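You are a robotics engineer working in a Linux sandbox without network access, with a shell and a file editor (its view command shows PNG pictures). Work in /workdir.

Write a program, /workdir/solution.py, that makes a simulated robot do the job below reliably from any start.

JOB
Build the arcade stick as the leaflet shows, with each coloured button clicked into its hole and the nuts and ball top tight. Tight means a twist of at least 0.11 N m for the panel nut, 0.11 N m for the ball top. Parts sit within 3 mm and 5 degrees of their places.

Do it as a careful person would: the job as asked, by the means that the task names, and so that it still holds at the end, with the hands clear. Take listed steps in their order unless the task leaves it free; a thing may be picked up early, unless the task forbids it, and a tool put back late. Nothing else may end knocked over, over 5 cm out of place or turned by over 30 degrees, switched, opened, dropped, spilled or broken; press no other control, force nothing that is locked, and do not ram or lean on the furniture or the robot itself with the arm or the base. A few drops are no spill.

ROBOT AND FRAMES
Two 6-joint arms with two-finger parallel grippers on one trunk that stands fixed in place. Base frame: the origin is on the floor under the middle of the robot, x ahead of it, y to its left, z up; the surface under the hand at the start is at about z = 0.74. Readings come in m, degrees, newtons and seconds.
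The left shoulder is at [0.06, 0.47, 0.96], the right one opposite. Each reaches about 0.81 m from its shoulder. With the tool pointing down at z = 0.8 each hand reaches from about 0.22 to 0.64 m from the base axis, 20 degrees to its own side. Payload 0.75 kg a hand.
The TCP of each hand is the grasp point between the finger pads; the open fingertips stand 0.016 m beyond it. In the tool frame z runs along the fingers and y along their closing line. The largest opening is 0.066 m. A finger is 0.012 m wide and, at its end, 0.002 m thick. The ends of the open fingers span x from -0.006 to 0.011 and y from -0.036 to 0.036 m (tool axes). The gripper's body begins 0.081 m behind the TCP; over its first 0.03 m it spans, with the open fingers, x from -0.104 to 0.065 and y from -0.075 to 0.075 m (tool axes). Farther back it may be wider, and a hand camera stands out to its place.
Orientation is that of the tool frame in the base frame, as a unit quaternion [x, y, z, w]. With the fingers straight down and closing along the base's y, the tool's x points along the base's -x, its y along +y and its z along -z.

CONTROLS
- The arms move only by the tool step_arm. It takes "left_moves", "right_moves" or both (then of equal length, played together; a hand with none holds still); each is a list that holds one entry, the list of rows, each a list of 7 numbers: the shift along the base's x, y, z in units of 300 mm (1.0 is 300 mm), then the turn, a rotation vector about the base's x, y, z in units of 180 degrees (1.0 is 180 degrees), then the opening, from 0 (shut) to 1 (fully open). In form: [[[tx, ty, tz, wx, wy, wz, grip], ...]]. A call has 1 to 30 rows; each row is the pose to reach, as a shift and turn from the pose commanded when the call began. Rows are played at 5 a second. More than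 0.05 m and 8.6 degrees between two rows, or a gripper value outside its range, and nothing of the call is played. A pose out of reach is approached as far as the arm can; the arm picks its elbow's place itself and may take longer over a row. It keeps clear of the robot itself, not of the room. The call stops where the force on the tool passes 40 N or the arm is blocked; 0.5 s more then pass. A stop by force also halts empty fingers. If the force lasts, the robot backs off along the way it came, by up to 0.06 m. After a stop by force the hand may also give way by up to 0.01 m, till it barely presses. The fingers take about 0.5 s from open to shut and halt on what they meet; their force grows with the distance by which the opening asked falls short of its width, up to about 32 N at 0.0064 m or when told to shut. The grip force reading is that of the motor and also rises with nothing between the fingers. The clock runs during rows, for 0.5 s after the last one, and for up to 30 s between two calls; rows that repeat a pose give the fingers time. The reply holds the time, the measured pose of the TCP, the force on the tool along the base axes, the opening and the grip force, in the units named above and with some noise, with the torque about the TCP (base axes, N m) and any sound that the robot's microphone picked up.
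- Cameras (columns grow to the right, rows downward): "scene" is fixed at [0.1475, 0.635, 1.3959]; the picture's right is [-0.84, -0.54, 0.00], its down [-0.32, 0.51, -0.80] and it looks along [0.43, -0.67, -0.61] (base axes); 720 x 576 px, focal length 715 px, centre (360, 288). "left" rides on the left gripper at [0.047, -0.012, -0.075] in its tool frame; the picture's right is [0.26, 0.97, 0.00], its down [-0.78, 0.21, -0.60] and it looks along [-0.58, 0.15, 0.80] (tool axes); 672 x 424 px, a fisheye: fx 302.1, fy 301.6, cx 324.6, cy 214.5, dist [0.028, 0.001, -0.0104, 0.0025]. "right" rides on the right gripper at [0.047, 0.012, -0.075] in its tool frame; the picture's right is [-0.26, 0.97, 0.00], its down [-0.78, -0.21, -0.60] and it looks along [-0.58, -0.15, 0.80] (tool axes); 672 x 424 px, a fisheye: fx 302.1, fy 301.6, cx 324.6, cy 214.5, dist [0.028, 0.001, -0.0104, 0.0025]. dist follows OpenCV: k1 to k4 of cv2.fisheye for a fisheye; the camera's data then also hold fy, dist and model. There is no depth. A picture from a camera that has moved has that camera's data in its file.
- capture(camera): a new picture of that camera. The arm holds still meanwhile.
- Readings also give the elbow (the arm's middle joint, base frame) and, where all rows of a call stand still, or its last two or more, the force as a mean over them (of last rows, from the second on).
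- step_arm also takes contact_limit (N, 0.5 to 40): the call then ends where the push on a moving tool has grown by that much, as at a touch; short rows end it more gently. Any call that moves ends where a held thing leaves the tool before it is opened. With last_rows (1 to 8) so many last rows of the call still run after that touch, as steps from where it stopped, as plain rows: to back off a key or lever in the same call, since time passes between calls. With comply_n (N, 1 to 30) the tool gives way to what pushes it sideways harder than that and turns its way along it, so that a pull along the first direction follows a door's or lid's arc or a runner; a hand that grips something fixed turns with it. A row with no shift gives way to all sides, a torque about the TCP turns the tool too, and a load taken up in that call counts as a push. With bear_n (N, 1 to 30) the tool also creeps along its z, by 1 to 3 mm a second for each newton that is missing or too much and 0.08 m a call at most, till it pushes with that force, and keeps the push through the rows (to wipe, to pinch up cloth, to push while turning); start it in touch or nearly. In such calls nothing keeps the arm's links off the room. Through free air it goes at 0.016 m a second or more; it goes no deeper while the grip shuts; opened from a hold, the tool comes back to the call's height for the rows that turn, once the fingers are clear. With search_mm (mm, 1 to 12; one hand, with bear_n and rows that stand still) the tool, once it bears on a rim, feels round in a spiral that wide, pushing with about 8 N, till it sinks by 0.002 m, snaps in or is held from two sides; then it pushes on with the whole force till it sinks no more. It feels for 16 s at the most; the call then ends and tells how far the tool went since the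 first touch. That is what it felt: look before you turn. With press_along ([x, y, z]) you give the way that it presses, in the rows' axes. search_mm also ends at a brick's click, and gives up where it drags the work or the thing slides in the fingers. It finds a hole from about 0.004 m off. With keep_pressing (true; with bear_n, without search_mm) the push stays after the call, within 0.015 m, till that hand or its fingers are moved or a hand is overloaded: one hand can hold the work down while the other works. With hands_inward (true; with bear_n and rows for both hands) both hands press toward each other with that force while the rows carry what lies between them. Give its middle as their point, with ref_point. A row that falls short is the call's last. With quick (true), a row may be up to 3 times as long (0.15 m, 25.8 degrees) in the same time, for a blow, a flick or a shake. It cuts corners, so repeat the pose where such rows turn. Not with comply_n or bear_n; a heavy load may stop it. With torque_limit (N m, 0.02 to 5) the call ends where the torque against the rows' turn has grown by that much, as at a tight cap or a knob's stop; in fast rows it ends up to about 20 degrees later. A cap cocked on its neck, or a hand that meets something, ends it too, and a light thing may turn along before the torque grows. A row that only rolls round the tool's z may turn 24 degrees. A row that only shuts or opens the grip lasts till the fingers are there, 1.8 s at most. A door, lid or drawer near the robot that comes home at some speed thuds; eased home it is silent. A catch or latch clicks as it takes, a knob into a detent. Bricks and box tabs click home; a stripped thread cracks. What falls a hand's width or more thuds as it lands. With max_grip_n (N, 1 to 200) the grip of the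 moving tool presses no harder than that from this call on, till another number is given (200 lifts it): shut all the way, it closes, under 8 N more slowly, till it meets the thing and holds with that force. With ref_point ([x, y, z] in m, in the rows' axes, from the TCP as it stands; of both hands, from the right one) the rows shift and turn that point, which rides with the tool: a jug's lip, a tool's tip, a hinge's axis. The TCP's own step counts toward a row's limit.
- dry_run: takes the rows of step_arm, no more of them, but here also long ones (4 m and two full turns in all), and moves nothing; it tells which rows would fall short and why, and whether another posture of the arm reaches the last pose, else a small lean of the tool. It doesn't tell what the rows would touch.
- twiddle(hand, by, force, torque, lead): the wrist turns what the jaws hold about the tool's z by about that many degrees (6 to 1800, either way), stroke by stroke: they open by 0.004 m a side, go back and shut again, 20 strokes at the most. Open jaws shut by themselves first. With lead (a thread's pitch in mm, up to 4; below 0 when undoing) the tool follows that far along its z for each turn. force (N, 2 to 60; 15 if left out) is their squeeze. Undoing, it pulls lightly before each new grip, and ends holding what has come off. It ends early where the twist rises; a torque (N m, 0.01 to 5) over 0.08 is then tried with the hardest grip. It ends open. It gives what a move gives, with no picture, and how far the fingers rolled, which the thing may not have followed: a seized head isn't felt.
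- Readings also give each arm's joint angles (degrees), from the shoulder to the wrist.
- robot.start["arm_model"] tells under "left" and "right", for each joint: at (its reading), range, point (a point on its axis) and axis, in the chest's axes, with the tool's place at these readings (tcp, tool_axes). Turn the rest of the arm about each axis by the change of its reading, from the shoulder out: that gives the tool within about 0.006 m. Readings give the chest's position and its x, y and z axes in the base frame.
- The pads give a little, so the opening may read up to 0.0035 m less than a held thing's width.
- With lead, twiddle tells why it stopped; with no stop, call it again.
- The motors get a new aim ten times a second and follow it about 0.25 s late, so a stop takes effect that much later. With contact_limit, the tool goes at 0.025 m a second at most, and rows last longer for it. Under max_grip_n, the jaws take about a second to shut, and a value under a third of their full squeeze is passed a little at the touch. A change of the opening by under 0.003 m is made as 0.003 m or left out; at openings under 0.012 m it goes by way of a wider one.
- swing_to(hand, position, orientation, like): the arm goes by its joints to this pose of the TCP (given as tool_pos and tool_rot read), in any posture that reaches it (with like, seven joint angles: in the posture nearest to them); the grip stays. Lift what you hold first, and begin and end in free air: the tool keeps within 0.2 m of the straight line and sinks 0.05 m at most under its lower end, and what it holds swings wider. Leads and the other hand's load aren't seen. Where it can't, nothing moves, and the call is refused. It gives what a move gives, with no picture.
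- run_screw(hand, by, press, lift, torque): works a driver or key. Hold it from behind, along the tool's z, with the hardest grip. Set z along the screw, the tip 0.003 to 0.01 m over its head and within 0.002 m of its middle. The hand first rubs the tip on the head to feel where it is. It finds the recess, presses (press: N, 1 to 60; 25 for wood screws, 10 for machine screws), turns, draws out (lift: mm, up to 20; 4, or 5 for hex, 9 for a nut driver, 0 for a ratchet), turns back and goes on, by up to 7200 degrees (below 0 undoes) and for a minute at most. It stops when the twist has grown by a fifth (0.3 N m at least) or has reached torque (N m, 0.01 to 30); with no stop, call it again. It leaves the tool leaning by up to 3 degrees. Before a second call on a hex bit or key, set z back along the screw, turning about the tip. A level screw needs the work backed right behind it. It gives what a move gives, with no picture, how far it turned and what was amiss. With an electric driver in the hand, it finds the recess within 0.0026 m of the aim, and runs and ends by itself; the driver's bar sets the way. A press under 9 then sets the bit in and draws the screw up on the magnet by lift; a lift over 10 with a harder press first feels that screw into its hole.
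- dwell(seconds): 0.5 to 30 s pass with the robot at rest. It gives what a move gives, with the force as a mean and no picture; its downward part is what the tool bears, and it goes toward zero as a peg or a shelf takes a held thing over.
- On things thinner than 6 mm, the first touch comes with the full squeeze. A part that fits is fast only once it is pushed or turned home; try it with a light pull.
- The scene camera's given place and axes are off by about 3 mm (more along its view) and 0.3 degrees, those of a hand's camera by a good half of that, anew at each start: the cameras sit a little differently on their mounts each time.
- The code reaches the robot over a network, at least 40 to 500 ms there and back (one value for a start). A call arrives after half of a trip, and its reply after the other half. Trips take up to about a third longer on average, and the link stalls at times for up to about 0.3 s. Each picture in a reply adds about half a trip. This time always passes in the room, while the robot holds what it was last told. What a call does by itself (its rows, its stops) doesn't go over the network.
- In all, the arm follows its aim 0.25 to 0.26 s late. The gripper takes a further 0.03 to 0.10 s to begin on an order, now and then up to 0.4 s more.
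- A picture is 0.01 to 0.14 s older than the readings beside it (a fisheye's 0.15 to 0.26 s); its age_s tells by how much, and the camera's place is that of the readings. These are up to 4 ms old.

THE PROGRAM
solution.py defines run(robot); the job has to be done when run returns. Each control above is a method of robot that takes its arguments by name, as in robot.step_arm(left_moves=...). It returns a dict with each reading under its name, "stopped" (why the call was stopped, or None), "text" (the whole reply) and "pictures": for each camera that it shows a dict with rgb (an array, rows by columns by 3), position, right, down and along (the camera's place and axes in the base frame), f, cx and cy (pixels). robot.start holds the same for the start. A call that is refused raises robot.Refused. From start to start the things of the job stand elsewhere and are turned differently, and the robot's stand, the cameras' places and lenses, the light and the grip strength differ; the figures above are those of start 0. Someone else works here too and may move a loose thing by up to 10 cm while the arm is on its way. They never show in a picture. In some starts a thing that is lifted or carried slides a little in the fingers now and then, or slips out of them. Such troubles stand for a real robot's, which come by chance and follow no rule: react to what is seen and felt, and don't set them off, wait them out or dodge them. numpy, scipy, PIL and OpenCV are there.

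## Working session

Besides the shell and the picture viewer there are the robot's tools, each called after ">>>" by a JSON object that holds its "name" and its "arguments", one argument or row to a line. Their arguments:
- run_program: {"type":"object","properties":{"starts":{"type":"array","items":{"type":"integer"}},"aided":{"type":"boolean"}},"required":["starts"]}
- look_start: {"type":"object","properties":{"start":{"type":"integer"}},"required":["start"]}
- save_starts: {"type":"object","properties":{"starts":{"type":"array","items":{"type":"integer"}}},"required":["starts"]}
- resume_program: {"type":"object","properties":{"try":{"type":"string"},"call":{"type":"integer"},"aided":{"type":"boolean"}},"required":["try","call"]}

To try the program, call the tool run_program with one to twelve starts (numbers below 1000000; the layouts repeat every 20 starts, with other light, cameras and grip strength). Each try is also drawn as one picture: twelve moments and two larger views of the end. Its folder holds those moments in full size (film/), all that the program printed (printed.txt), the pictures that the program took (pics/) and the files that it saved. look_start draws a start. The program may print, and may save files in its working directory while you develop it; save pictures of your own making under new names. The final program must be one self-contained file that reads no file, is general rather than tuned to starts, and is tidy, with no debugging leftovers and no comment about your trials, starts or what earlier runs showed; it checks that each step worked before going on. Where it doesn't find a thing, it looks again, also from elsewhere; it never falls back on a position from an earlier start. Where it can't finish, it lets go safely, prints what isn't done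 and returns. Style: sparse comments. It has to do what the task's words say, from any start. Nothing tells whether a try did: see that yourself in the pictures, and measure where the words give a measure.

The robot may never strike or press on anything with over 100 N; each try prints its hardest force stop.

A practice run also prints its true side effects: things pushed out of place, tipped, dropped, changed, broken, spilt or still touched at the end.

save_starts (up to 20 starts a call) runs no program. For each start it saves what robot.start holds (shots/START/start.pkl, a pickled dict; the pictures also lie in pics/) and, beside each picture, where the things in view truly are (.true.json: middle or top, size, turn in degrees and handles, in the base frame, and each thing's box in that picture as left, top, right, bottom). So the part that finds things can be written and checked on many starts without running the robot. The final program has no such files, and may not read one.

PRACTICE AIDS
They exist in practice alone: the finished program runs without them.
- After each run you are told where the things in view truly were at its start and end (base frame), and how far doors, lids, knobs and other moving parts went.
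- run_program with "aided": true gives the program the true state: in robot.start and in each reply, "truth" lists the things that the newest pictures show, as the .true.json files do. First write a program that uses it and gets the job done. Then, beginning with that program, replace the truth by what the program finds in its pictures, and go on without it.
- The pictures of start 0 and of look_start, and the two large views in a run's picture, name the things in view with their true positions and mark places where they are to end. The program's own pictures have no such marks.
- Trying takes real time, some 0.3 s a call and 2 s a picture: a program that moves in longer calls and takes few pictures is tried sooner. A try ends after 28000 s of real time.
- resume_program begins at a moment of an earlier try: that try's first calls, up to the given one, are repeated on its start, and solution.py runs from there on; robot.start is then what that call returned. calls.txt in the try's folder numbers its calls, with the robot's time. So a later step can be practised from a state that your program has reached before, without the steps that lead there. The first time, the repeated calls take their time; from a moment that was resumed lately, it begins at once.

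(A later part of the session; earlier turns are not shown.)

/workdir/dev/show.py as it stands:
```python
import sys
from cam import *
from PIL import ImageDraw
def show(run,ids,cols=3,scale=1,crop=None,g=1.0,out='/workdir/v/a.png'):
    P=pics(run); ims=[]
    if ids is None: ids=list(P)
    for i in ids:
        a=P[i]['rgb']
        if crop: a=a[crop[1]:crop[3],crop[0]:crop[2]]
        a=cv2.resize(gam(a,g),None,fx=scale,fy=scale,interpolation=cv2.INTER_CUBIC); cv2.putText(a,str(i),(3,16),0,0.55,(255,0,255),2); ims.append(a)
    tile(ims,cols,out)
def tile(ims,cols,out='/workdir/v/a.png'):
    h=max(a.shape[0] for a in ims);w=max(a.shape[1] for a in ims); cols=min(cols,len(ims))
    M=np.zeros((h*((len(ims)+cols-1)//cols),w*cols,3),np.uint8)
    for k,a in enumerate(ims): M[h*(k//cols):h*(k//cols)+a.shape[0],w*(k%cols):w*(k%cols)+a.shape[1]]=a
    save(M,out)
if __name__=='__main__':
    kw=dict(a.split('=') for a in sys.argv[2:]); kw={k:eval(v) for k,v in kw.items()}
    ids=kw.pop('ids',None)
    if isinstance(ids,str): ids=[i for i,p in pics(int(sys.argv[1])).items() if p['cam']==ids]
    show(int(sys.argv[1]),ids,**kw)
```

```bash
cd /workdir/dev; sed -n 271,514p src/g_job.py
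```

```text
                    return arm
            elif not any(self.restage(p, goal) for p in loose) and not any(self.make_room(p) for p in loose):
                self.barred += [loose[0].middle] * (slot.tries % 3 == 0)
                self.review(loose[0])
                break
        raise Trouble(f'the {slot.name} cannot be brought to its place')

    def seat(self, arm, slot):
        """Lowers the held part into its close fit, a little aside each time that it catches; returns its goal as it is turned."""
        part = arm.held
        lift, hover, within, points = (np.array(x) * MM for x in SEATS[part.kind])
        for last in (part.kind == 'panel', True):
            goal = shifted(self.spun(arm, shifted(self.goal(slot), lift * EZ)), -lift * EZ)
            if part.kind in SCREWED:
                goal = self.turnable(arm, goal, lift)[0]
            self.travel(arm, shifted(goal @ inv(arm.grasp), (0.066 if part.kind == 'panel' else hover + 0.012) * EZ))
            if self.check_grasp(arm).sure or last:
                break
            self.overview()
        if part.kind == 'panel':
            arm.settle(shifted(goal @ inv(arm.grasp), 0.06 * EZ), 2 * MM, apply(arm.grasp, points))
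            arm.sink(arm.at[2] - 0.036, 8 * MM, 0.012)
        in_case = inv(self.case.pose) @ goal
        for k in range(9):
            aside = 0.4 * MM * np.sqrt(max(k - 1, 0)) * level(2.4 * k)
            for again in range(3):
                arm.settle(shifted(goal @ inv(arm.grasp), aside + hover * EZ), within, apply(arm.grasp, points), 8)
                if not again:
                    self.check_grasp(arm, pushed=part.kind in FASTENED)
                    goal = self.case.pose @ in_case
                off = norm((apply(part.pose, points) - apply(goal, points) - aside)[:, :2], axis=1).max()
                note('seat', k, 'off %.2f' % (off * 1e3), mmdeg(gap(part.pose, goal)))
                if off < 1.4 * within:
                    break
            z = arm.at[2] - part.at[2] + goal[2, 3] + lift
            if part.kind in SCREWED:
                arm.sink(z - 2 * MM, 2 * MM, 2.5 * MM)
                if self.start_thread(arm, goal):
                    return goal
            elif arm.sink(z - MM, step=3 * MM) < min(0.4 * (hover - lift), 8 * MM):
                return goal
            note('blocked', mmdeg(gap(part.pose, goal)))
        raise Trouble(f'the {part.name} does not go into its place')

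    def turnable(self, arm, goal, lift):
        """The poses, 5 degrees apart, through which the held part can be turned clockwise around its goal."""
        def free(k):
            T = shifted(goal @ frame(R=rot(EZ * k * 5 * DEG)) @ inv(arm.grasp), lift * EZ)
            return strain(arm, T) < np.inf and arm.room(T) > 3 * DEG and clearance(arm, [T], arm.grip.loose, self.obstacles(arm.held)) > 0
        before, after = (len(list(itertools.takewhile(free, range(s, 7 * s, s)))) for s in (1, -1))
        return [goal @ frame(R=rot(EZ * k * 5 * DEG)) for k in range(before, -after - 1, -1)]

    def start_thread(self, arm, goal):
        """Turns the part, which rests on its thread, a first bit; tells whether it then bears a light pull."""
        lift = arm.held.at[2] - goal[2, 3]
        note('rests', mmdeg(gap(arm.held.pose, goal)))
        poses = [shifted(g, lift * EZ) @ inv(arm.grasp) for g in self.turnable(arm, goal, lift)]
        poses = poses[int(np.argmin([norm(gap(T, arm.pose)[3:]) for T in poses])):]
        arm.follow([arm.joints(T) for T in poses], free=False)
        note('turned', len(poses), mmdeg(gap(arm.pose, poses[-1])), arm.force)
        if not self.comes_along(arm):
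            return True
        arm.follow(arm.line(shifted(arm.pose, 0.008 * EZ), 0.05) + [arm.joints(shifted(T, 0.012 * EZ)) for T in poses[::-1]])
        return False

    def turn(self, slot, most):
        """Turns the part stroke by stroke till the twist stops the hand, by so many turns at most; tells by how many."""
        part, first = slot.part, self.goal(slot)[:3, 3]
        arm, run = sweep(self.arms, part.put(frame(first)), self.obstacles(part))
        width, last = run[0].open, len(run) - 1
        note('sweep', arm.name, len(run), angle(run[0].pose[:3, 2], -EZ) / DEG)
        height = np.clip(part.at[2] - first[2], 0, SEATS[part.kind][0] * MM)
        self.travel(arm, shifted(frame(first) @ run[-1].pose, 0.03 * EZ), width)
        self.look(arm)
        arm.move(shifted(frame(first) @ run[-1].pose, (height + 3 * MM) * EZ), 0.04)
        trim, drift, turned = np.zeros(3), np.zeros(3), 0
        for count in itertools.count():
            part.pose = shifted(self.goal(slot), max(0, height - 0.9 * MM * turned) * EZ)
            poses = [frame(part.at) @ grip.pose for grip in run]
            path = [arm.joints(shifted(T, trim + drift * k / last)) for k, T in enumerate(poses)]
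            arm.follow(path[::-1][1:], width, rest=False, free=False, wait=True)
            miss = poses[0][:3, 3] - arm.at
            trim = np.clip(trim + miss * (0.8 if count < 2 else 0.4), -8 * MM, 8 * MM)
            if count < 2 and norm(miss) > 2.5 * MM:
                arm.follow(path[1:], rest=False, free=False)
                continue
            arm.follow(path[1:], 0, rest=False, free=False, wait=True, max_grip_n=SQUEEZE[part.kind], torque_limit=TWIST)
            turned += np.argmin([norm(gap(T, arm.pose)[3:]) for T in poses]) / 72
            off, stalled = arm.at - poses[-1][:3, 3], arm.reply['stopped']
            lost = not stalled and arm.width < 0.7 * run[0].width or norm((part.at - first)[:2]) > 0.015
            note('stroke', '%.2f' % turned, miss * 1e3, mmdeg(gap(arm.pose, poses[-1])), arm.force, '%.2f' % (arm.torque[2] + 0.15 * gap(arm.pose, poses[-1])[5] / DEG), int(bool(stalled)))
            if stalled or lost or turned >= most:
                break
            drift = np.clip(drift - 0.4 * (off + miss) * (1, 1, 0), -4 * MM, 4 * MM)
            if count % 5 == 2 or norm(off[:2]) > 2.5 * MM:
                arm.jaws(width)
                self.look(arm, pushed=True)
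        arm.follow([arm.q], width, free=False)
        arm.move(arm.within_reach(shifted(arm.pose, 0.035 * EZ)), 0.05, free=False)
        self.look(arm, pushed=True)
        if lost:
            raise Trouble(f'the {part.name} got away while it was turned')
        return turned

    def screw(self, slot):
        """Turns the part till the twist has stopped the hand twice running, or till the pads must long have been slipping on it."""
        left = np.clip((slot.part.at - self.goal(slot)[:3, 3])[2] / MM, 0, SEATS[slot.kind][0]) + 2.5
        for again in range(5):
            turned = self.turn(slot, left)
            left -= turned
            if left <= 0 or again and turned < 0.6:
                return
        raise Trouble(f'the {slot.name} turns stiffly')

    def press(self, part):
        """Pushes a button home with shut fingers; tells whether it clicked."""
        poses = [shifted(part.pose, 0.011 * EZ) @ grip.pose for group in grips('button') for grip in group[::3]]
        choices = [(*easiest(arm, poses, 0, self.obstacles(part)), arm) for arm in self.arms]
        _, k, arm = min(choices, key=lambda c: c[0] + 0.5 * (norm(c[2].at - part.at) > 0.15))
        if k is None:
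            raise Trouble(f'no hand can press the {part.name}')
        self.travel(arm, shifted(poses[k], 0.012 * EZ), 0)
        arm.settle(shifted(poses[k], 2 * MM * EZ), 1.5 * MM, [PAD], 3)
        arm.heard, before = '', arm.force[2]
        for _ in range(20):
            arm.send([arm.nudged(np.r_[-3 * MM * s * EZ, 0, 0, 0]) for s in (0.5, 1, 1)])
            note('press', (arm.at - poses[k][:3, 3]) * 1e3, arm.force, arm.heard)
            if 'snap' in arm.heard or arm.force[2] - before > 25:
                break
        arm.move(shifted(poses[k], 0.015 * EZ), 0.05, free=False)
        return 'snap' in arm.heard

    def find_shaft(self):
        """Measures where the shaft's tip stands, by the sleeve once that is on, and moves there the slots of what goes on it."""
        joystick, sleeve = self.slots[0], self.slots[-3]
        part, tip = (sleeve.part, 0.042) if sleeve.done else (joystick.part, 0.086)
        views = self.inspect(apply(part.pose, (tip - 0.016) * EZ), 0.14)
        if not self.refit(part, views, spread((1.5, 1.5, 0.5), (0.5, 0.5, 0)), 0.25):
            raise Trouble('the shaft is not seen')
        for slot in self.slots[-3:]:
            slot.nominal[:2, 3] = apply(inv(self.case.pose) @ part.pose, tip * EZ)[:2]
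        note('shaft', sleeve.nominal[:2, 3] * 1e3)

    def is_in(self, slot, high):
        """Whether the slot's part is in its place, or at most so high above it."""
        part, off = slot.part, gap(slot.part.pose, self.goal(slot))
        twist = wrap(off[5], np.pi if part.kind == 'joystick' else 2 * np.pi) * (part.kind in SPINS)
        note('sits', mmdeg(off))
        return norm(off[:2]) < 2.5 * MM and off[2] < high and part.tilt < 6 * DEG and abs(twist) < 3 * DEG

    def sits(self, slot, views, high):
        return self.refit(slot.part, views, spread((1.5, 1.5, 3), 1.5)) and self.is_in(slot, high)

    def examine(self, slot, high):
        return self.sits(slot, self.inspect(slot.part.middle, 0.13 + 0.5 * slot.part.size), high)

    def insert(self, slot):
        """Fetches the slot's part and lets it go in its place."""
        if slot.kind in ('sleeve', 'ball'):
            self.find_shaft()
        if slot.kind in ('board', 'panel'):
            self.draw_case(self.left, 0.69 if slot.kind == 'board' else 0.655)
        lift = SEATS[slot.kind][0] * MM
        arm = self.fetch(slot, shifted(self.goal(slot), lift * EZ))
        goal = self.seat(arm, slot)
        slot.part = arm.held
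        self.release(arm)
        slot.part.pose = shifted(goal, lift * EZ * (slot.kind in FASTENED))
        return self.sits(slot, [self.look(arm, pushed=slot.kind in FASTENED)], 0.012 if slot.kind in FASTENED else HOME)

    def recheck(self, slot, high):
        """After a failure, finds what is in the slot now. The slot keeps it if it sits right; else it is loose."""
        goal, slot.part = self.goal(slot), None
        for part in self.loose(slot):
            if norm(part.at - goal[:3, 3]) < 0.03:
                self.forget(part)
        if self.lacks(slot.name):
            part = Thing(slot.kind, SHAPES[slot.kind], goal)
            views = self.inspect(part.middle, 0.13 + 0.5 * part.size)
            fits = [polish(part.put(shifted(goal, h * MM * EZ)), views, self.obstacles(), spread(2, 3)) for h in {0, *SEATS[slot.kind][:2]}]
            note('blob', part.at, 'slot', fits)
            part = max(filter(None, fits), key=lambda p: p.merit, default=None)
            if part and part.name == slot.name and part.share > 0.42:
                slot.part, part.checked = part, True
                self.parts.append(part)
                slot.part = part if self.is_in(slot, high) else None

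    def fill(self, slot):
        """Puts the slot's part in, unless it is there already, and fastens it. One that will not fasten is taken out again."""
        high = 0.009 if slot.kind in FASTENED else HOME
        slot.tries += 1
        if slot.tries > 1:
            self.recheck(slot, high if slot.tries % 4 else HOME)
        if not (slot.part or self.insert(slot) or self.examine(slot, high)):
            raise Trouble(f'the {slot.name} does not sit right')
        if slot.kind in SCREWED:
            self.screw(slot)
        clicked = slot.kind == 'button' and self.press(slot.part)
        if slot.kind in FASTENED and not clicked and not self.examine(slot, HOME):
            raise Trouble(f'the {slot.name} is not home')
        if slot.kind != 'joystick':
            slot.part.pose = self.goal(slot)
        slot.part.fitted = slot.done = True
        for arm in self.arms:
            arm.creep += {'panel': 1, 'nut': 1, 'button': 0.3}.get(slot.kind, 0)
        if slot.kind == 'nut':
            self.overview()

    def free_hand(self, arm):
        """Sets down what the hand still holds, if need be where it is, and forgets what it has lost."""
        part = arm.held
        turns = [rot(EZ * heading(part.pose[:3, 0]))] * int(part.tilt < 20 * DEG) + [rot(EZ * a * DEG) @ part.pose[:3, :3] for a in (0, 60, -60)]
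        for pose in self.spots(part, turns):
            if arm.held and arm.width > 3 * MM:
                with contextlib.suppress(Trouble):
                    self.set_down(arm, pose)
        if arm.held:
            with contextlib.suppress(Trouble):
                arm.sink(TABLE if arm.width > 3 * MM else np.inf, step=8 * MM)
            self.forget(part)
            self.release(arm)

    def recover(self):
        for arm in self.arms:
            with contextlib.suppress(Trouble):
                if arm.held:
                    self.free_hand(arm)
        with contextlib.suppress(Trouble):
            self.overview()

    def next_slot(self):
        """An open slot of the first open step; one that keeps failing waits for the others, and is given up in the end."""
        step = next((step for step in self.steps if not all(slot.done for slot in step)), [])
        return min((slot for slot in step if not slot.done and slot.tries < 8), key=lambda slot: slot.tries // 4, default=None)

    def build(self):
        for slot in iter(self.next_slot, None):
            note('SLOT', self, slot)
            try:
                self.fill(slot)
            except Trouble as trouble:
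                note('TROUBLE', trouble)
                print(trouble)
                self.recover()
```

```bash
cd /workdir/dev; cat f.sh; cat harness.py | head -70; ls ../runs | tail -12; grep -n "SLOT\|TROUBLE" ../runs/043_start135/out.txt | cut -c1-130
```

```text
#!/bin/bash
# f.sh run start from to [pattern to drop]
awk -v a=${3:-0} -v b=${4:-99999} '$1>=a && $1<=b' /workdir/runs/$(printf %03d $1)_start$2/out.txt | grep -vE "${5:-blob|found}" | sed -E 's/ sd \[[^]]*\]//; s/ +/ /g; s/\[ /[/g; s/ \]/]/g' | cut -c1-${W:-170}


import pickle as _pickle, sys as _sys, time as _time
LOG = []
_out = open('out.txt', 'w')
np.set_printoptions(precision=2, suppress=True, linewidth=220)
def say(*a):
    print(len(Spy.calls), *a, file=_out); _out.flush()
def keep(tag, **kw):
    kw = {k: (dict(rgb=v.rgb, pose=v.pose.copy(), focal=v.focal, centre=v.centre, dist=v.dist, free=np.packbits(v.free), tool=getattr(v, 'tool', None), width=getattr(v, 'width', None)) if isinstance(v, View) else copy.deepcopy(v)) for k, v in kw.items()}
    _pickle.dump((tag, len(Spy.calls), kw), _log); _log.flush()
_log = open('log.pkl', 'wb')
def mmdeg(d): return np.r_[d[:3] * 1e3, d[3:] / DEG]
class Spy:
    calls = []
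    def __init__(s, robot): s.robot = robot; s.start = robot.start; s.Refused = robot.Refused; s.truth = robot.start.get('truth'); s.clock = 0
    def __getattr__(s, name):
        def call(**kw):
            r = getattr(s.robot, name)(**kw); Spy.calls.append(name)
            if r.get('truth'): s.truth = r['truth']
            s.clock = r.get('clock', s.clock)
            extra = [l for l in r['text'].split('\n') if (l.split(':')[0] not in r or 'heard' in l) and 'joints allow' not in l]
            if name != 'capture' and (extra or r['stopped']): say('   >>', name, r['stopped'], extra)
            keep('call', name=name, kw=kw, reply={k: v for k, v in r.items() if k != 'pictures'})
            return r
        return call
040_start116
040_start118
041_start102
042_start102
043_start120
043_start123
043_start130
043_start131
043_start133
043_start135
043_start137
043_start139
93:125 SLOT joystick [ 2. 70.] clock 320.2 real 200 cpu 35 mem 573
214:230 SLOT board [-48. -30.] clock 556.4 real 304 cpu 39 mem 573
244:258 SLOT panel [0. 0.] clock 617.2 real 334 cpu 41 mem 573
290:305 SLOT nut [ -64. -104.] clock 722.5 real 383 cpu 43 mem 573
360:425 SLOT nut [  64. -104.] clock 1156.7 real 675 cpu 52 mem 573
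446:577 SLOT nut [-64. 104.] clock 1680.2 real 1015 cpu 61 mem 573
531:719 SLOT nut [ 64. 104.] clock 2174.5 real 1310 cpu 71 mem 573
632:856 SLOT blue button [20. 14.] clock 2676.0 real 1638 cpu 83 mem 573
704:921 SLOT red button [ 32. -20.] clock 2811.1 real 1713 cpu 86 mem 573
742:957 SLOT yellow button [ 32. -56.] clock 2880.8 real 1751 cpu 88 mem 573
776:989 SLOT white button [ 26. -92.] clock 2941.9 real 1784 cpu 90 mem 573
840:1048 SLOT white button [-18.  14.] clock 3064.8 real 1841 cpu 93 mem 573
888:1094 SLOT yellow button [ -6. -20.] clock 3152.3 real 1896 cpu 95 mem 573
1093:1251 TROUBLE the yellow button does not go into its place
1121:1281 SLOT yellow button [ -6. -20.] clock 3473.2 real 2074 cpu 102 mem 573
1298:1411 TROUBLE the yellow button does not go into its place
1322:1438 SLOT yellow button [ -6. -20.] clock 3746.8 real 2238 cpu 109 mem 573
1497:1566 TROUBLE the yellow button does not go into its place
1518:1590 SLOT yellow button [ -6. -20.] clock 4013.7 real 2393 cpu 115 mem 573
1584:1652 SLOT blue button [ -6. -56.] clock 4141.6 real 2456 cpu 117 mem 573
1629:1695 SLOT red button [-12. -92.] clock 4226.8 real 2502 cpu 119 mem 573
1695:1754 SLOT sleeve [ 2. 70.] clock 4346.9 real 2559 cpu 123 mem 573
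1774:1830 SLOT washer [ 2.26 69.31] clock 4512.8 real 2634 cpu 125 mem 573
1818:1872 SLOT ball [ 2.26 69.31] clock 4603.8 real 2672 cpu 127 mem 573
1874:1941 TROUBLE the ball does not sit right
1877:1945 SLOT ball [ 2.66 69.25] clock 4795.0 real 2764 cpu 131 mem 573
2126:2171 TROUBLE the ball does not go into its place
2135:2184 SLOT ball [ 0.98 69.37] clock 5324.8 real 3007 cpu 141 mem 573
2350:2360 TROUBLE the ball does not go into its place
2360:2374 SLOT ball [ 1.41 69.18] clock 5731.9 real 3241 cpu 149 mem 573
2595:2569 TROUBLE the ball does not go into its place
2606:2584 SLOT ball [ 1.92 69.22] clock 6183.9 real 3449 cpu 157 mem 573
2855:2792 TROUBLE the ball does not go into its place
```

```bash
cd /workdir/dev; W=140 ./f.sh 43 135 1048 1135
```

```text
1048 SLOT white button [-18. 14.] clock 3064.8 real 1841 cpu 93 mem 573
1048 truth []
1048 PLAN white button [62.8 -236.4 765.8] t0 s0.68 right cost 0.54 lean 20
1051 look right [63.01 -235.9 815.18] innov [-1.45 1.5 0.77 -0.27 -0.11 -0.23] n 155 sh 0.87 
1051 refit button [0.21 1.19 0.01 0.01 0.02 -0.] n 93 sh 0.71 -> [63.04 -235.2 750.87]
1052 settle 0 [1.59 0.22 1.83 0.1 -0.06 0.23] [1.59 0.25 1.83]
1053 settle 1 [0.77 -0.35 -0.07 0.05 -0.12 0.09] [0.79 -0.34 -0.07]
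1054 sink [61.91 -236.21 796.97] lag 0.2 [0. -0.9 1.8]
1055 sink [61.86 -237.18 789.53] lag -1.2 [-1. 0.4 1.5]
1056 sink [62.28 -236.93 789.39] lag 0.2 [-0.8 0.4 1.8]
1057 sink [61.7 -237.44 785.96] lag -2.1 [-3. -0.6 1.1]
1057 at pick err [-0.71 -1.12 -2.21 -0.18 0.32 0.] -0.002214519399283965
1058 shut width 31.9 of 33.0 13.9
1060 look right [61.15 -237.54 810.5] innov [-0.84 0.77 0.66 -0.66 -0.36 -0.39] n 136 sh 0.86 
1060 refit button [0.05 0.33 -0.83 1.33 -0.57 -0.03] n 93 sh 0.51 -> [62.8 -235.01 774.49]
1063 look right [-31.78 13.45 845.49] innov [0.27 -0.07 0.33 -0.04 0.09 -0.1] n 304 sh 0.87 
1063 refit button [-0.26 -0.3 0.67 -0.63 0.51 0.01] n 94 sh 0.74 -> [-30.59 14.55 810.31]
1064 settle 0 [0.81 -1.53 2.33 0.14 -0.12 -0.2] [0.87 -1.47 2.34]
1065 settle 1 [-1.63 2.96 -1.56 -0.18 -0.13 0.03] [-1.57 2.88 -1.56]
1066 settle 2 [-0.15 -0.23 -0.19 -0.15 0.24 -0.05] [-0.27 -0.31 -0.2]
1067 look right [-28.93 14.27 835.46] innov [-0.17 -0.13 -0.1 -0.12 0.01 -0.08] n 297 sh 0.87 
1067 refit button [-0.11 -0.04 0.12 0.07 -0.02 -0.] n 90 sh 0.75 -> [-27.51 16.02 800.27]
1067 seat 0 off 0.15 [0.07 0.17 20.27 0.2 -0.26 0.03]
1068 sink [-28.78 14.16 832.22] lag -0.2 [-0.5 0.5 1.3]
1069 sink [-28.79 14.28 830.61] lag 1.2 [-1.9 -3. 6.1]
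1070 sink [-29.29 13.53 829.] lag 2.4 [-6.1 -6.1 9.2]
1071 sink [-30.06 12.63 825.63] lag 1.7 [-3.7 -3.6 11.2]
1072 sink [-30.1 12.71 824.62] lag 3.4 [-4.1 -4.1 12.4]
1075 look right [-29.68 11.65 856.66] innov [0.12 0.45 1.87 -0.01 0.1 -0.02] n 292 sh 0.86 
1075 refit button [-0.92 -1.79 -3.18 0.7 -0.46 0.] n 73 sh 0.49 -> [-28.38 14.25 783.32]
1075 sits [-0.8 -1.6 3.32 0.74 -0.4 -10.]
1078 settle 0 [0.55 -1.51 -5.72 -0.78 0.27 -0.02] [0.5 -1.68 -5.75]
1079 settle 1 [1.25 0.91 -4.86 -0.15 -0.16 -0.23] [1.28 0.88 -4.86]
1080 settle 2 [-1.32 -1.95 -5.89 -0.11 0.34 0.45] [-1.41 -1.96 -5.89]
1081 press [1.4 1.95 7.77] [-10.1 -11.3 19.9] 
1082 press [1.57 2.04 7.66] [-9.6 -10.5 23.5] 
1083 press [1.57 2.08 7.62] [-12.6 -13.9 24.5] 
1084 press [1.75 2.29 7.48] [-13. -13.8 29.8] 
1085 press [2.16 2.33 7.35] [-14.7 -15.8 32.1] 
1086 press [0.66 5.75 9.5] [1.2 1.5 2.9] 
1087 press [0.71 5.88 9.34] [1.1 3. 7.8] 
1088 press [0.67 5.96 9.23] [0.2 0.3 10.5] 
1089 press [0.58 5.99 9.21] [-4.1 -3.7 9.7] 
1090 press [0.68 6.11 9.1] [-5.5 -5.3 12.9] 
1091 press [-0.34 6.48 -0.66] [0.4 0.8 4.4] 
1092 press [0.14 7. -0.8] [-2.2 0. 6.1] 
1093 >> step_arm None ['heard: snap']
1093 press [-0.18 7.12 -2.12] [-1.9 0.5 9.9] snap
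1094 SLOT yellow button [-6. -20.] clock 3152.3 real 1896 cpu 95 mem 573
1094 truth []
1094 PLAN yellow button [-145.8 -362.3 753.8] t0 s0.70 right cost 0.56 lean 15
1097 look right [-142.46 -359.1 842.] innov [0.08 -2.09 1.91 -0.19 0.38 0.23] n 258 sh 0.77 
1097 odd 44 31.085572019543754
1097 refit button [-2.6 -1.51 0.19 0.02 0.02 0.] n 87 sh 0.67 -> [-148.44 -363.76 739.02]
1098 settle 0 [-2.73 -5.24 -37.65 -1.7 -0.67 0.02] [-2.59 -5.61 -37.66]
1099 sink [-146.32 -359.25 822.68] lag 0.1 [0.1 -0.4 2.6]
1100 sink [-147.72 -360.17 816.92] lag 0.4 [-0.1 0.7 1.6]
1101 sink [-148.22 -362.44 810.95] lag 0.3 [1.2 0.8 2.5]
1102 sink [-148.1 -362.88 805.89] lag 1.2 [0.6 0.1 2.4]
1103 sink [-149.19 -362.51 799.52] lag 0.7 [1.6 0.7 1.2]
1104 sink [-149.54 -363.93 793.5] lag 0.6 [1. 0. 2.6]
1105 sink [-150.05 -364.21 787.43] lag 0.4 [0.4 0.3 2.1]
1106 sink [-151.8 -364.8 781.69] lag 0.6 [1.5 0.8 2.8]
1107 sink [-152.58 -365.56 777.29] lag 1.4 [0.5 -0.3 2.9]
1108 sink [-153.37 -365.61 775.12] lag 0.0 [-1.1 -0.1 2.4]
1108 at pick err [-5.01 -1.64 -1.27 0.5 1.01 0.02] -0.0012674272696955313
1109 shut width 31.9 of 33.0 13.8
1111 look right [-150.79 -361.42 836.52] innov [-1.66 0.09 -0.47 -0.01 -0.18 -0.12] n 209 sh 0.78 
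1111 refit button [-4.83 -1.06 1.04 -1.09 0.97 0.45] n 95 sh 0.52 -> [-152.22 -359.87 801.19]
1114 look right [-16.29 -11.31 881.93] innov [0.23 -0.37 0.53 0.04 0.33 -0.13] n 183 sh 0.91 
1114 refit button [-0.83 -0.62 0.98 -0.28 -1.11 0.28] n 92 sh 0.62 -> [-15.11 -10.59 847.96]
1115 settle 0 [-2.14 -4.53 -31.65 -1.96 1.29 -0.11] [-2.75 -5.46 -31.67]
1116 look right [-13.79 -13.61 865.81] innov [-0.03 0.02 0.06 -0.03 0.2 0.] n 216 sh 0.89 
1116 refit button [-0.18 -0.13 0.26 -0.23 -0.08 0.05] n 93 sh 0.62 -> [-13.3 -12.79 831.9]
1116 seat 0 off 5.82 [2.62 5.49 51.9 1.73 -1.34 0.18]
1117 settle 0 [0.85 -6. -30.44 -2.13 1.2 -0.24] [0.28 -7. -30.45]
1117 seat 0 off 7.00 [-0.14 7.26 50.46 2.13 -1.2 0.24]
1118 settle 0 [0.59 -4.34 -30.61 -1.94 0.94 -0.24] [0.15 -5.25 -30.61]
1118 seat 0 off 5.25 [-0.03 5.48 50.62 1.94 -0.94 0.24]
1119 sink [-15.95 -13.28 861.87] lag 0.4 [-0.3 -0.6 1.5]
1120 sink [-15.82 -13.26 857.77] lag -0.8 [-2. -0.6 2.]
1121 sink [-16.36 -13.72 854.27] lag -1.2 [0.4 1.9 2.]
1122 sink [-16.31 -13.8 852.55] lag 0.3 [-0.2 1. 1.7]
1123 sink [-15.92 -13.38 850.63] lag 1.3 [1.1 0.5 1.8]
1124 sink [-15.97 -13.75 846.65] lag 0.1 [0.1 1.3 1.5]
1125 sink [-16.2 -13.49 845.01] lag 1.5 [0.5 0.3 1.2]
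1126 sink [-16.36 -13.97 841.62] lag 0.9 [1.3 0.4 2.8]
1127 sink [-16.92 -14.3 836.5] lag -1.4 [-1. -2.7 1.4]
1128 sink [-16.04 -14.52 834.16] lag -0.5 [-1.2 -0.7 1.5]
1129 sink [-15.62 -14.33 832.14] lag 0.5 [1.1 0.8 1.2]
1130 sink [-15.12 -13.87 831.08] lag 2.4 [-0.6 -0.7 7.6]
1131 sink [-14.93 -13.74 830.95] lag 4.9 [-0.8 -1.3 9.4]
1131 blocked [1.57 5.76 17.09 2.43 -1.27 0.1]
1132 settle 0 [0.59 -6.54 -30.89 -1.88 1.17 -0.03] [0.04 -7.42 -30.9]
1133 look right [-16.33 -11.52 864.78] innov [0.01 -0.19 0.04 -0.02 0.24 -0.05] n 229 sh 0.89 
1133 refit button [0. -0.02 -0.08 -1.83 0.91 0.14] n 93 sh 0.67 -> [-16.26 -11.46 830.79]
1133 seat 1 off 6.82 [-0.33 6.82 50.79 0.05 -0.25 0.15]
1134 settle 0 [0.21 -6.24 -30.54 -1.92 1.06 -0.12] [-0.29 -7.14 -30.57]
1134 seat 1 off 7.14 [0.42 7.37 50.57 1.92 -1.06 0.12]
1135 settle 0 [-0.32 -6.28 -30.5 -2. 1.25 -0.09] [-0.9 -7.22 -30.53]
1135 seat 1 off 7.27 [1.05 7.46 50.54 2. -1.25 0.09]
```

```bash
cd /workdir/dev; W=140 ./f.sh 43 133 0 99999 | grep -n "SLOT\|TROUBLE\|blocked" | cut -c1-110
```

```text
41:147 SLOT joystick [2. 70.] clock 368.5 real 293 cpu 68 mem 604
98:207 SLOT board [-48. -30.] clock 483.3 real 342 cpu 71 mem 604
133:241 SLOT panel [0. 0.] clock 543.3 real 371 cpu 73 mem 604
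207:337 blocked [0.23 -0.46 9.24 -0.21 -0.54 -0.09]
229:356 SLOT nut [-64. -104.] clock 767.4 real 478 cpu 80 mem 604
300:496 SLOT nut [64. -104.] clock 1188.2 real 737 cpu 92 mem 604
381:611 SLOT nut [-64. 104.] clock 1573.0 real 981 cpu 100 mem 604
482:769 SLOT nut [64. 104.] clock 2044.8 real 1252 cpu 120 mem 604
591:923 SLOT blue button [20. 14.] clock 2541.2 real 1581 cpu 136 mem 604
626:956 SLOT red button [32. -20.] clock 2594.5 real 1614 cpu 138 mem 604
672:1000 SLOT yellow button [32. -56.] clock 2670.7 real 1651 cpu 140 mem 604
706:1029 blocked [0.72 0.26 14.48 0.11 -0.16 0.15]
732:1054 SLOT white button [26. -92.] clock 2755.3 real 1701 cpu 143 mem 604
760:1078 blocked [0.1 0.26 14.85 0.29 -0.03 -0.17]
772:1087 blocked [1.72 0.63 14.72 2.66 -4.26 0.28]
784:1096 blocked [1.12 0.6 15.24 2.39 -3.31 -0.1]
803:1110 blocked [0.84 0.66 18.27 0.02 -0. 0.02]
814:1117 blocked [-0.17 0.35 17.28 -1.71 3.3 -0.2]
829:1128 blocked [0.2 0.37 14.15 0.13 -0.13 0.33]
859:1153 blocked [-0.14 0.28 15.06 0.11 0.01 0.07]
877:1167 blocked [0.34 -0.23 16.47 0.06 -0.14 0.06]
889:1176 blocked [0.74 0.76 16.2 0.32 -0.36 -0.3]
890:1176 TROUBLE the white button does not go into its place
901:1190 SLOT white button [26. -92.] clock 2982.4 real 1818 cpu 149 mem 604
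947:1234 SLOT white button [-18. 14.] clock 3053.7 real 1858 cpu 151 mem 604
987:1272 SLOT yellow button [-6. -20.] clock 3116.8 real 1894 cpu 154 mem 604
1037:1319 SLOT blue button [-6. -56.] clock 3198.7 real 1945 cpu 157 mem 604
1076:1356 SLOT red button [-12. -92.] clock 3256.4 real 1989 cpu 159 mem 604
1116:1393 SLOT sleeve [2. 70.] clock 3319.4 real 2026 cpu 162 mem 604
1162:1443 SLOT washer [2.31 70.26] clock 3412.1 real 2077 cpu 164 mem 604
1190:1470 blocked [1.15 0.86 34.19 0.54 -0.21 0.17]
1204:1481 blocked [1.45 1.35 34.15 0.83 -0.62 0.21]
1216:1490 blocked [0.71 0.69 34.07 1.37 -0.03 -0.48]
1231:1502 blocked [1.41 0.98 34.05 0.39 -0.16 -0.04]
1254:1521 blocked [-0.2 0.57 34.39 0.43 -0.17 0.38]
1276:1539 blocked [1.32 0.74 34.1 0.54 -0.11 0.23]
1306:1565 SLOT ball [2.31 70.26] clock 3613.0 real 2230 cpu 169 mem 604
```

```bash
cd /workdir/dev; W=125 ./f.sh 43 133 1054 1234 'blob|found|settle|truth' | grep -v "sink.*lag -\|sink.*lag 0" | head -120
```

```text
1054 SLOT white button [26. -92.] clock 2755.3 real 1701 cpu 143 mem 604
1054 PLAN white button [-41.8 -182.2 766.5] t0 s0.66 right cost 0.43 lean 15
1057 look right [-38.58 -182.08 818.77] innov [-1.11 1.79 1.32 -0.26 0.22 0.07] n 246 sh 0.62 
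1057 refit button [-0.02 1.62 0.34 -0.03 0.01 0.] n 94 sh 0.73 -> [-41.83 -180.6 751.9]
1062 at pick err [0.53 -0.28 -0.8 -0.1 0.33 0.08] -0.0007960456726213705
1063 shut width 31.9 of 33.0 13.1
1065 look right [-39.14 -179.11 813.68] innov [1.75 -0.76 -1.44 -0.19 -0.16 0.13] n 222 sh 0.67 
1065 refit button [-0.37 -0.81 0.46 0.29 -0.45 0.01] n 92 sh 0.46 -> [-37.64 -180.61 776.25]
1068 look right [-6.77 -75.29 848.76] innov [-0.21 0.16 -0.36 0.09 -0.12 0.] n 289 sh 0.75 
1068 refit button [-0.06 -0.08 0.15 -0.46 1.1 -0.09] n 93 sh 0.64 -> [-8.07 -75.81 812.62]
1075 look right [-6.42 -76.04 836.33] innov [0.16 -0.02 0.26 -0.01 0.03 -0.06] n 296 sh 0.74 
1075 refit button [0.03 0.08 -0.04 0.11 -0.04 -0.03] n 90 sh 0.68 -> [-6.8 -76.49 800.48]
1075 seat 0 off 0.52 [0.53 0.02 20.48 0.12 -0.08 -0.17]
1077 sink [-6.07 -75.89 832.35] lag 1.9 [-0.7 -0.4 6.7]
1078 sink [-6.71 -75.91 830.84] lag 3.1 [-2.9 -1.4 10.]
1078 blocked [0.1 0.26 14.85 0.29 -0.03 -0.17]
1083 look right [-7.1 -75.78 836.47] innov [-0. -0.2 0.14 -0.06 -0.02 -0.03] n 294 sh 0.75 
1083 refit button [-0.36 -0.36 0.86 2.56 -4.17 0.11] n 86 sh 0.66 -> [-6.33 -75.71 801.33]
1083 seat 1 off 0.69 [0.99 0.79 21.33 2.59 -4.1 0.17]
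1085 sink [-6.67 -75.76 831.84] lag 1.4 [-1.7 -0.6 6.6]
1086 sink [-6.71 -76.17 830.36] lag 2.7 [-4.1 -3.9 10.1]
1087 sink [-6.49 -76.12 829.84] lag 4.8 [-3.8 -2.1 11.2]
1087 blocked [1.72 0.63 14.72 2.66 -4.26 0.28]
1093 look right [-5.83 -75.52 835.89] innov [-0.34 0.09 -0.58 0.06 -0.12 -0.38] n 286 sh 0.76 
1093 refit button [-0.42 -0.22 0.66 2.44 -3.43 -0.01] n 86 sh 0.46 -> [-6.94 -76.15 801.12]
1093 seat 2 off 0.48 [0.38 0.36 21.12 2.24 -3.31 -0.01]
1096 sink [-5.35 -75.23 829.68] lag 3.3 [1.1 1.8 9.2]
1096 blocked [1.12 0.6 15.24 2.39 -3.31 -0.1]
1100 look right [-4.43 -73.93 835.72] innov [-1.03 -1. -1.14 0.09 -0.04 -0.36] n 267 sh 0.79 
1100 slid [1.03 1. 0. -0. 0. 0.36] [-30.01 17.04 0. 0. 0. -1.43]
1100 refit button [-0.58 -0.27 0.66 -1.91 2.63 -0.07] n 88 sh 0.49 -> [-8.95 -77.22 802.26]
1100 seat 3 off 3.26 [-2.66 -1.7 22.26 -2.22 2.77 -0.22]
1108 seat 3 off 0.39 [0.73 0.39 20.01 -0.06 0.06 0.02]
1109 sink [-2.54 -72.86 832.11] lag 1.4 [1. -0.4 5.8]
1110 sink [-2.56 -72.87 832.01] lag 4.1 [-1.9 -1.9 8.2]
1110 blocked [0.84 0.66 18.27 0.02 -0. 0.02]
1114 look right [-4.44 -73.97 835.22] innov [1.04 0.59 -0.3 0.08 -0.15 0.13] n 292 sh 0.78 
1114 slid [-1.04 -0.59 0. -0. 0. -0.13] [-30.84 16.51 0. 0. 0. -1.56]
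1114 refit button [0.15 0.17 0.06 -1.78 3.54 -0.27] n 89 sh 0.49 -> [-8.44 -76.5 801.76]
1114 seat 4 off 0.04 [-1.1 -0.39 21.76 -1.86 3.43 -0.2]
1116 sink [-3.68 -73.52 830.86] lag 1.8 [1.9 1.3 9.2]
1117 sink [-3.58 -73.32 830.75] lag 4.4 [0. 0.2 10.2]
1117 blocked [-0.17 0.35 17.28 -1.71 3.3 -0.2]
1120 look right [-4.4 -74.73 834.54] innov [-0.12 0.42 0.12 0.02 -0.05 0.34] n 297 sh 0.73 
1120 refit button [0.21 0.11 -0.15 -0.54 1.15 -0.08] n 86 sh 0.60 -> [-6.71 -75.84 800.8]
1120 seat 5 off 0.77 [0.63 0.27 20.8 -0.52 1.14 -0.22]
1124 seat 5 off 0.35 [0.97 -0.62 20.01 -0.06 -0.03 0.25]
1125 sink [-4.47 -75.21 832.41] lag 1.5 [-0.1 0.7 2.9]
1126 sink [-4.57 -74.98 830.39] lag 2.3 [-1.5 -1.3 8.4]
1127 sink [-5.68 -74.78 828.21] lag 2.8 [-4.1 -2.9 9.5]
1128 sink [-5.7 -74.59 828.] lag 5.2 [-3.3 -2. 10.6]
1128 blocked [0.2 0.37 14.15 0.13 -0.13 0.33]
1135 look right [-6.08 -74.18 833.51] innov [0.06 -0.23 -0.02 0.01 0.01 -0.03] n 292 sh 0.73 
1135 refit button [-0.42 -0.51 1.53 1.86 -5.3 0.02] n 85 sh 0.64 -> [-5.93 -75.5 801.11]
1135 seat 6 off 1.07 [1.4 0.61 21.11 1.63 -5.41 -0.19]
1143 seat 6 off 1.12 [-0.83 1.82 21.81 0.08 -0.04 -0.01]
1151 seat 6 off 0.96 [-0.99 0.24 17.53 -0.05 0.19 0.14]
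1152 sink [-4.92 -73.55 829.42] lag 2.7 [-2.9 -1.8 0.6]
1153 sink [-4.54 -73.8 827.29] lag 3.1 [0.1 1.4 1.2]
1153 blocked [-0.14 0.28 15.06 0.11 0.01 0.07]
1162 look right [-4.58 -74.35 833.84] innov [0.12 -0.15 0.11 0.08 -0.2 -0.26] n 292 sh 0.73 
1162 refit button [0.07 -0.08 0.09 0.26 0.29 -0.03] n 86 sh 0.48 -> [-7.17 -76.35 801.84]
1162 seat 7 off 0.83 [0.16 -0.24 21.84 0.57 -0.05 0.01]
1164 seat 7 off 0.21 [-0.47 -0.67 20.95 -0.08 -0.07 0.02]
1166 sink [-4.36 -74.15 828.92] lag 1.8 [-1.3 -1.4 3.7]
1167 sink [-4.28 -74.15 828.61] lag 4.2 [-9.6 -6.9 8.1]
1167 blocked [0.34 -0.23 16.47 0.06 -0.14 0.06]
1173 look right [-3.94 -73.47 833.32] innov [-0.34 -0.26 -0.7 0.05 -0.13 -0.1] n 289 sh 0.79 
1173 refit button [0.05 0.06 -0.02 0.13 -0.25 0.] n 87 sh 0.50 -> [-6.81 -75.65 800.72]
1173 seat 8 off 0.52 [0.53 0.46 20.72 0.31 -0.41 -0.3]
1175 sink [-4.07 -73.56 828.61] lag 1.9 [-3. -2.4 8.3]
1176 sink [-3.97 -73.35 828.37] lag 4.4 [-3.6 -1.8 10.7]
1176 blocked [0.74 0.76 16.2 0.32 -0.36 -0.3]
1176 TROUBLE the white button does not go into its place
1179 look right [-140.16 -275.33 804.2] innov [-1.64 -0.86 0.49 -0.12 0.1 -0.06] n 310 sh 0.64 
1179 refit button [0.03 0.85 -0.87 4.54 -2.15 -0.18] n 86 sh 0.38 -> [-142.52 -276.7 771.37]
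1184 sink [-142.17 -277.3 783.39] lag 2.0 [-2.1 -0.9 8.9]
1187 look right [-140.45 -276.01 818.14] innov [-0.19 -0.08 0.05 0.02 0.07 -0.13] n 340 sh 0.59 
1187 refit button [1.58 -0.7 0.18 0.03 -0.01 0.] n 101 sh 0.58 -> [-143.42 -280.69 749.48]
1190 scene [0.82 -0.41 -0.01 0. 0. -0.01] 0.6928874766167844
1190 SLOT white button [26. -92.] clock 2982.4 real 1818 cpu 149 mem 604
1190 PLAN white button [-106.1 -151. 765.5] t0 s0.67 right cost 0.45 lean 15
1193 look right [-107.6 -149.15 815.7] innov [-0.75 1.57 0.7 -0.06 0.14 -0.15] n 155 sh 0.69 
1193 refit button [-0.15 1.21 0.26 0.05 0.01 -0.] n 93 sh 0.69 -> [-106.29 -149.73 750.81]
1198 at pick err [0.62 0.14 0.08 0.13 -0.14 0.12] 7.617494534939429e-05
1199 shut width 32.0 of 33.0 13.4
1201 look right [-105.6 -149.97 810.73] innov [-0.29 0.29 -0.11 -0.24 0.17 -0.23] n 133 sh 0.78 
1201 refit button [0.72 0.03 1.26 -0.29 -0.21 0.1] n 90 sh 0.51 -> [-105.16 -150.74 774.21]
1204 look right [-9.66 -76.15 846.58] innov [-0.18 0.13 -0.86 0.02 0. -0.11] n 332 sh 0.75 
1204 refit button [-0.64 -0.33 0.84 -1.03 0.37 0.19] n 92 sh 0.65 -> [-10.58 -76.69 810.86]
1213 look right [-7.33 -76.52 835.09] innov [0.19 -0.24 0.46 -0.08 0.18 -0.04] n 295 sh 0.69 
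1213 refit button [0.2 0.21 0.01 -0.62 0.31 0.1] n 89 sh 0.66 -> [-7.6 -76.82 799.97]
1213 seat 0 off 0.64 [-0.26 -0.71 19.97 -0.84 0.55 0.09]
1218 sink [-7.15 -76.56 822.02] lag 1.6 [-0.4 0. 5.4]
1219 sink [-7.04 -76.53 821.89] lag 2.4 [-2.4 -0.1 7.5]
1220 sink [-6.95 -76.54 821.9] lag 3.2 [-1.9 0. 9.6]
1223 look right [-9.39 -76.17 852.71] innov [0.06 0.07 0. -0.16 -0.11 0.13] n 306 sh 0.79 
1223 refit button [-0.31 -0.2 -3.92 0.19 -0.39 -0.] n 74 sh 0.76 -> [-7.54 -76.26 782.58]
1223 sits [-0.21 -0.15 2.58 0.09 -0.44 30.]
1229 press [0.36 -0.37 -0.15] [-0.5 -0.2 2.5] 
1230 press [0.82 0.05 -0.36] [-2. -0.9 5.1] 
1231 press [1.33 0.44 -0.11] [-0.8 -1.6 7.] 
1232 press [1.96 1.15 -0.43] [-3.5 -3.7 11.2] 
1233 >> step_arm None ['heard: snap']
1233 press [2.35 1.2 -1.54] [-6.4 -4.4 11.9] snap
1234 SLOT white button [-18. 14.] clock 3053.7 real 1858 cpu 151 mem 604
1234 PLAN white button [-143.4 -280.7 764.4] t0 s0.66 right cost 1.00 lean 30
```

```bash
cd /workdir/dev; cat rl.py; cat t102.py | head -40
```

```text
from lib import *
import pickle,glob
from show import tile,gam,save
np.set_printoptions(precision=2,suppress=True,linewidth=220)
def rdir(run,st='*'): return sorted(glob.glob(f'/workdir/runs/{run:03d}_start{st}'))[0]
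def log(run,st='*'):
    with open(rdir(run,st)+'/log.pkl','rb') as f:
        while True:
            try: yield pickle.load(f)
            except (EOFError,pickle.UnpicklingError): return
def mkview(d):
    v=View(dict(rgb=d['rgb'],f=d['focal'][0],fy=d['focal'][1],cx=d['centre'][0],cy=d['centre'][1],dist=d['dist'],model='fisheye' if d['dist'] is not None else None),d['pose'])
    v.free=np.unpackbits(d['free'])[:v.free.size].reshape(v.free.shape).astype(bool); v.tool=d['tool']; v.width=d['width']; return v
def entries(run,st='*',tag=None): return [(t,n,kw) for t,n,kw in log(run,st) if t!='call' and (tag is None or t==tag)]
def mmdeg(d): return np.r_[d[:3]*1e3,d[3:]/DEG]
def zoom(v,X,half,px=320,g=.6,things=(),others=(),up=EZ):
    X=np.array(X,float); d=unit(X-v.eye); ex=unit(np.cross(d,up)); ey=np.cross(d,ex); s=2*half/px; o=X-ex*half-ey*half
    G=o+np.arange(px)[None,:,None]*ex*s+np.arange(px)[:,None,None]*ey*s
    a=gam(cv2.remap(v.rgb,v.project(G).astype(np.float32),None,cv2.INTER_CUBIC),g)
    if things:
        P=seen_edges(v,things,others)[0]; r=P-v.eye; Q=v.eye+r*(((X-v.eye)@d)/(r@d))[:,None]-o
        for u in np.c_[Q@ex,Q@ey]/s:
            if np.abs(u).max()<3000: cv2.circle(a,tuple(np.round(u*16).astype(int)),18,(255,0,255),-1,cv2.LINE_AA,4)
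    return a
def overlay(v,things=(),others=(),scale=1,g=.7,mask=False):
    a=cv2.resize(gam(v.rgb,g),None,fx=scale,fy=scale,interpolation=cv2.INTER_CUBIC)
    if mask:
        m=cv2.resize(v.free.astype(np.uint8),a.shape[1::-1]); a[cv2.morphologyEx(m,cv2.MORPH_GRADIENT,np.ones((2,2),np.uint8))>0]=(0,255,0)
    if things:
        for u in v.project(seen_edges(v,things,others)[0]): cv2.circle(a,tuple(np.round(((u+.5)*scale-.5)*16).astype(int)),14,(255,0,255),-1,cv2.LINE_AA,4)
    return a
def label(a,s): cv2.putText(a,str(s),(3,14),0,0.5,(255,0,255),1); return a
class Fake:
    def __init__(s,st): s.start=pickle.load(open(f'/workdir/shots/{st%20}/start.pkl','rb'))
from rl import *
import re,sys
run,st=map(int,sys.argv[1:3]); txt=open(rdir(run,st)+'/out.txt').read(); n0=int(re.search(r'^(\d+) SLOT '+(sys.argv[3] if len(sys.argv)>3 else 'ball'),txt,re.M).group(1))
C0=None; k=0; M={a['name']:a['mount'] for a in pickle.load(open(glob.glob(rdir(run,st)+'/ck_*')[0],'rb'))[3]}
for t,n,kw in log(run,st):
    if t=='call' and kw['name']!='capture': r=kw['reply']
    if t=='look' and n>n0:
        v=mkview(kw['view']); C=kw['case']; C0=C if C0 is None else C0
        if norm((v.tool[:3,3]-apply(C,(.002,.07,0)))[:2])>.03 or not .03<v.width<.04: continue
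        parts=[Thing(p[0],SHAPES[p[0]],p[1]) for p in kw['parts']]; fitted=[p for p,q in zip(parts,kw['parts']) if q[3]]; s=''
        v.pose=v.tool@M[kw['hand']]
        mount=inv(v.tool)@v.pose
        for kinds in (('panel',),('panel','sleeve'),('panel','sleeve','nut','button'),('panel','sleeve','nut','button','washer')):
            m=[Thing('case',case_shape(),C)]+[p for p in fitted if p.kind in kinds]
            f=align([v],m,spread((3,3,2),.4),[p for p in parts if p not in m],v.tool[:3,3],6)
            b=[p for p in parts if p.kind=='ball'][0]
            if kinds==('panel',): g=align([v],[b],spread(3,0),[p for p in parts if p is not b],b.middle); cen=b.middle+g.d[:3]
            X=apply(inv(moved(np.eye(4),f.d,f.pivot)),cen)
            s+=' %s n%d %.2f'%(str((apply(C0@inv(C),X)*1e3-np.array(r[kw['hand']+'_tool_pos'])*1e3).round(1)),f.count,f.share)
        print(n,kw['hand'][0],re.sub(' +',' ',s)); k+=1
        if k>8: break
```

```bash
cd /workdir/dev; for s in 120 123 131 133 137 139 130 135; do echo == $s; n=$(grep -m1 "SLOT ball" ../runs/043_start$s/out.txt | cut -d' ' -f1); W=120 ./f.sh 43 $s $n $((n+85)) 'blob|found|settle|truth|look|sink|scene|stroke|shut|pick' | grep -A2 -E "rests|turned|pull" | grep -v "^--" | head -14; done
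```

```text
== 120
1760 rests [1.08 0.5 4.81 0.25 0.05 -0.2]
1761 turned 7 [1.28 0.28 0.17 -0.04 -0.06 0.14] [-1.6 1.2 -0.6]
1762 pull [-0.87 0.54 1.92] [0.8 -0.2 -6.5]
1763 pull [-1.49 0.82 2.03] [2.1 -2.1 -8.6]
1767 slid [0.77 1.13 -0. -0. 0. -0.13] [-43.99 38.92 0. 0. 0. 1.15]
1767 refit ball [-0.12 -0.97 -0.31 -0. 0. -0.] n 70 sh 0.76 -> [-43.32 108.09 843.99]
== 123
1370 rests [0.16 0.38 5.37 0.36 0.09 -0.6]
1371 turned 7 [-0.52 0.23 0.45 0.2 -0.17 -0.16] [2.8 4.1 1.2]
1372 pull [-1.1 -1.63 0.31] [5.7 7.9 0.8]
1373 pull [-0.88 -3.23 0.97] [1.3 0.6 -6.1]
1377 refit ball [0.18 1.68 -0.65 0. 0. 0.] n 74 sh 0.83 -> [-7.89 71.35 843.65]
1377 sits [0.18 1.68 4.85 0. -0. 130.]
== 131
1284 rests [2.06 1.18 4.68 0.81 -0.01 -0.54]
1285 turned 7 [-0.83 -1.03 0.55 -0.22 -0.24 -0.41] [3.3 2.4 -0.7]
1286 pull [-0.16 -0.36 0.04] [5.6 6.5 -5.5]
1287 pull [-0.52 -0.99 0.13] [9.2 12.1 -0.3]
1291 refit ball [0.51 0.61 -0.94 -0. 0. -0.] n 72 sh 0.84 -> [-7.64 68. 843.36]
1291 sits [0.51 0.61 4.56 0. 0. 145.]
== 133
1632 rests [1.42 -0.57 5.46 -0.13 -0.63 -0.11]
1633 turned 7 [0.97 0.42 -0.09 -0.35 -0.13 0.18] [7.5 -5.6 1.3]
1634 pull [-1.04 0.97 1.31] [3.9 -3.5 -2.5]
1635 pull [-1.54 1.52 1.39] [8.2 -5.7 -8.]
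1639 refit ball [2.43 -0.2 -0.13 -0. -0. -0.] n 64 sh 0.72 -> [-26.68 86.36 844.17]
1639 sits [2.43 -0.2 5.37 -0. -0. 90.]
== 137
1783 rests [0.15 1.11 5.85 0.58 -0.13 -0.26]
1784 turned 7 [-0.05 0.24 -0.06 -0.01 0.19 0.49] [2.1 1.1 1.]
1785 pull [-0.72 -1.18 0.99] [2.1 2. -2.]
1786 pull [-1.19 -1.82 0.31] [0. -1. -2.4]
1790 refit ball [-0.67 1.66 -1.29 -0. 0. 0.] n 73 sh 0.66 -> [-1.07 66.61 843.01]
1790 sits [-0.67 1.66 4.21 0. 0. 145.]
== 139
1317 rests [0.85 1.51 5.92 0.45 0.16 -0.12]
1318 turned 7 [-0.33 0.02 -0.42 -0.27 -0.03 -0.05] [-0.1 0.4 -0.5]
1319 pull [-0.55 -1.1 0.38] [1.9 2.2 -0.2]
1320 pull [-0.84 -1.88 1.3] [4.1 4.6 -3.5]
1324 refit ball [0.46 0.68 -0.32 0. 0. 0.] n 75 sh 0.85 -> [-2.13 70.7 843.98]
1324 sits [0.46 0.68 5.18 0. 0. -50.]
== 130
1380 rests [0.71 0.04 6.59 0.16 -0.24 -0.03]
1381 turned 7 [-2.25 -0.41 0.39 0.34 0.35 -0.24] [-3.4 -3.7 0.5]
1382 pull [-1.58 -1.14 0.37] [4.7 5.4 -0.1]
1383 pull [-2.14 -0.26 6.2] [1. 2.6 0.1]
1384 refit ball [-0.07 -3.21 0.38 0.33 -0.61 -0.24] n 62 sh 0.84 -> [-8.36 62.54 852.36]
1385 blocked [-2.2 -5.58 11.84 0.22 0.58 -0.3]
1406 rests [1.53 0.95 6.12 0.58 -0.34 -0.07]
1407 turned 7 [-2.13 2.27 0.17 0.57 0.25 -0.45] [6.1 8.5 3.3]
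1408 pull [-0.83 -0.76 0.37] [7. 9. 1.8]
1409 pull [-1.76 -0.04 7.05] [3. 4.1 -0.3]
1410 refit ball [1.63 -2.25 -0.5 0.03 -2.45 -1.96] n 61 sh 0.87 -> [-5.59 66.52 851.65]
1411 blocked [0.43 -1.97 12.09 0.77 -1.65 -1.74]
== 135
1921 rests [3.47 -0.24 5.9 0.58 1.52 -0.72]
1922 turned 7 [2.15 4.06 0.44 1.11 -0.2 -0.6] [2.6 3.7 2.5]
1923 pull [0.78 1.47 3.45] [1.9 2.4 0.7]
1924 pull [-0.42 1.41 2.8] [-1.8 -1.4 0.3]
1928 slid [6.17 -2.76 0. -0. -0. 0.25] [-1.3 1.38 0. 0. 0. -0.18]
1928 refit ball [-0.45 0.49 3.74 0. -0. -0.] n 83 sh 0.17 -> [1.12 71.12 848.04]
```

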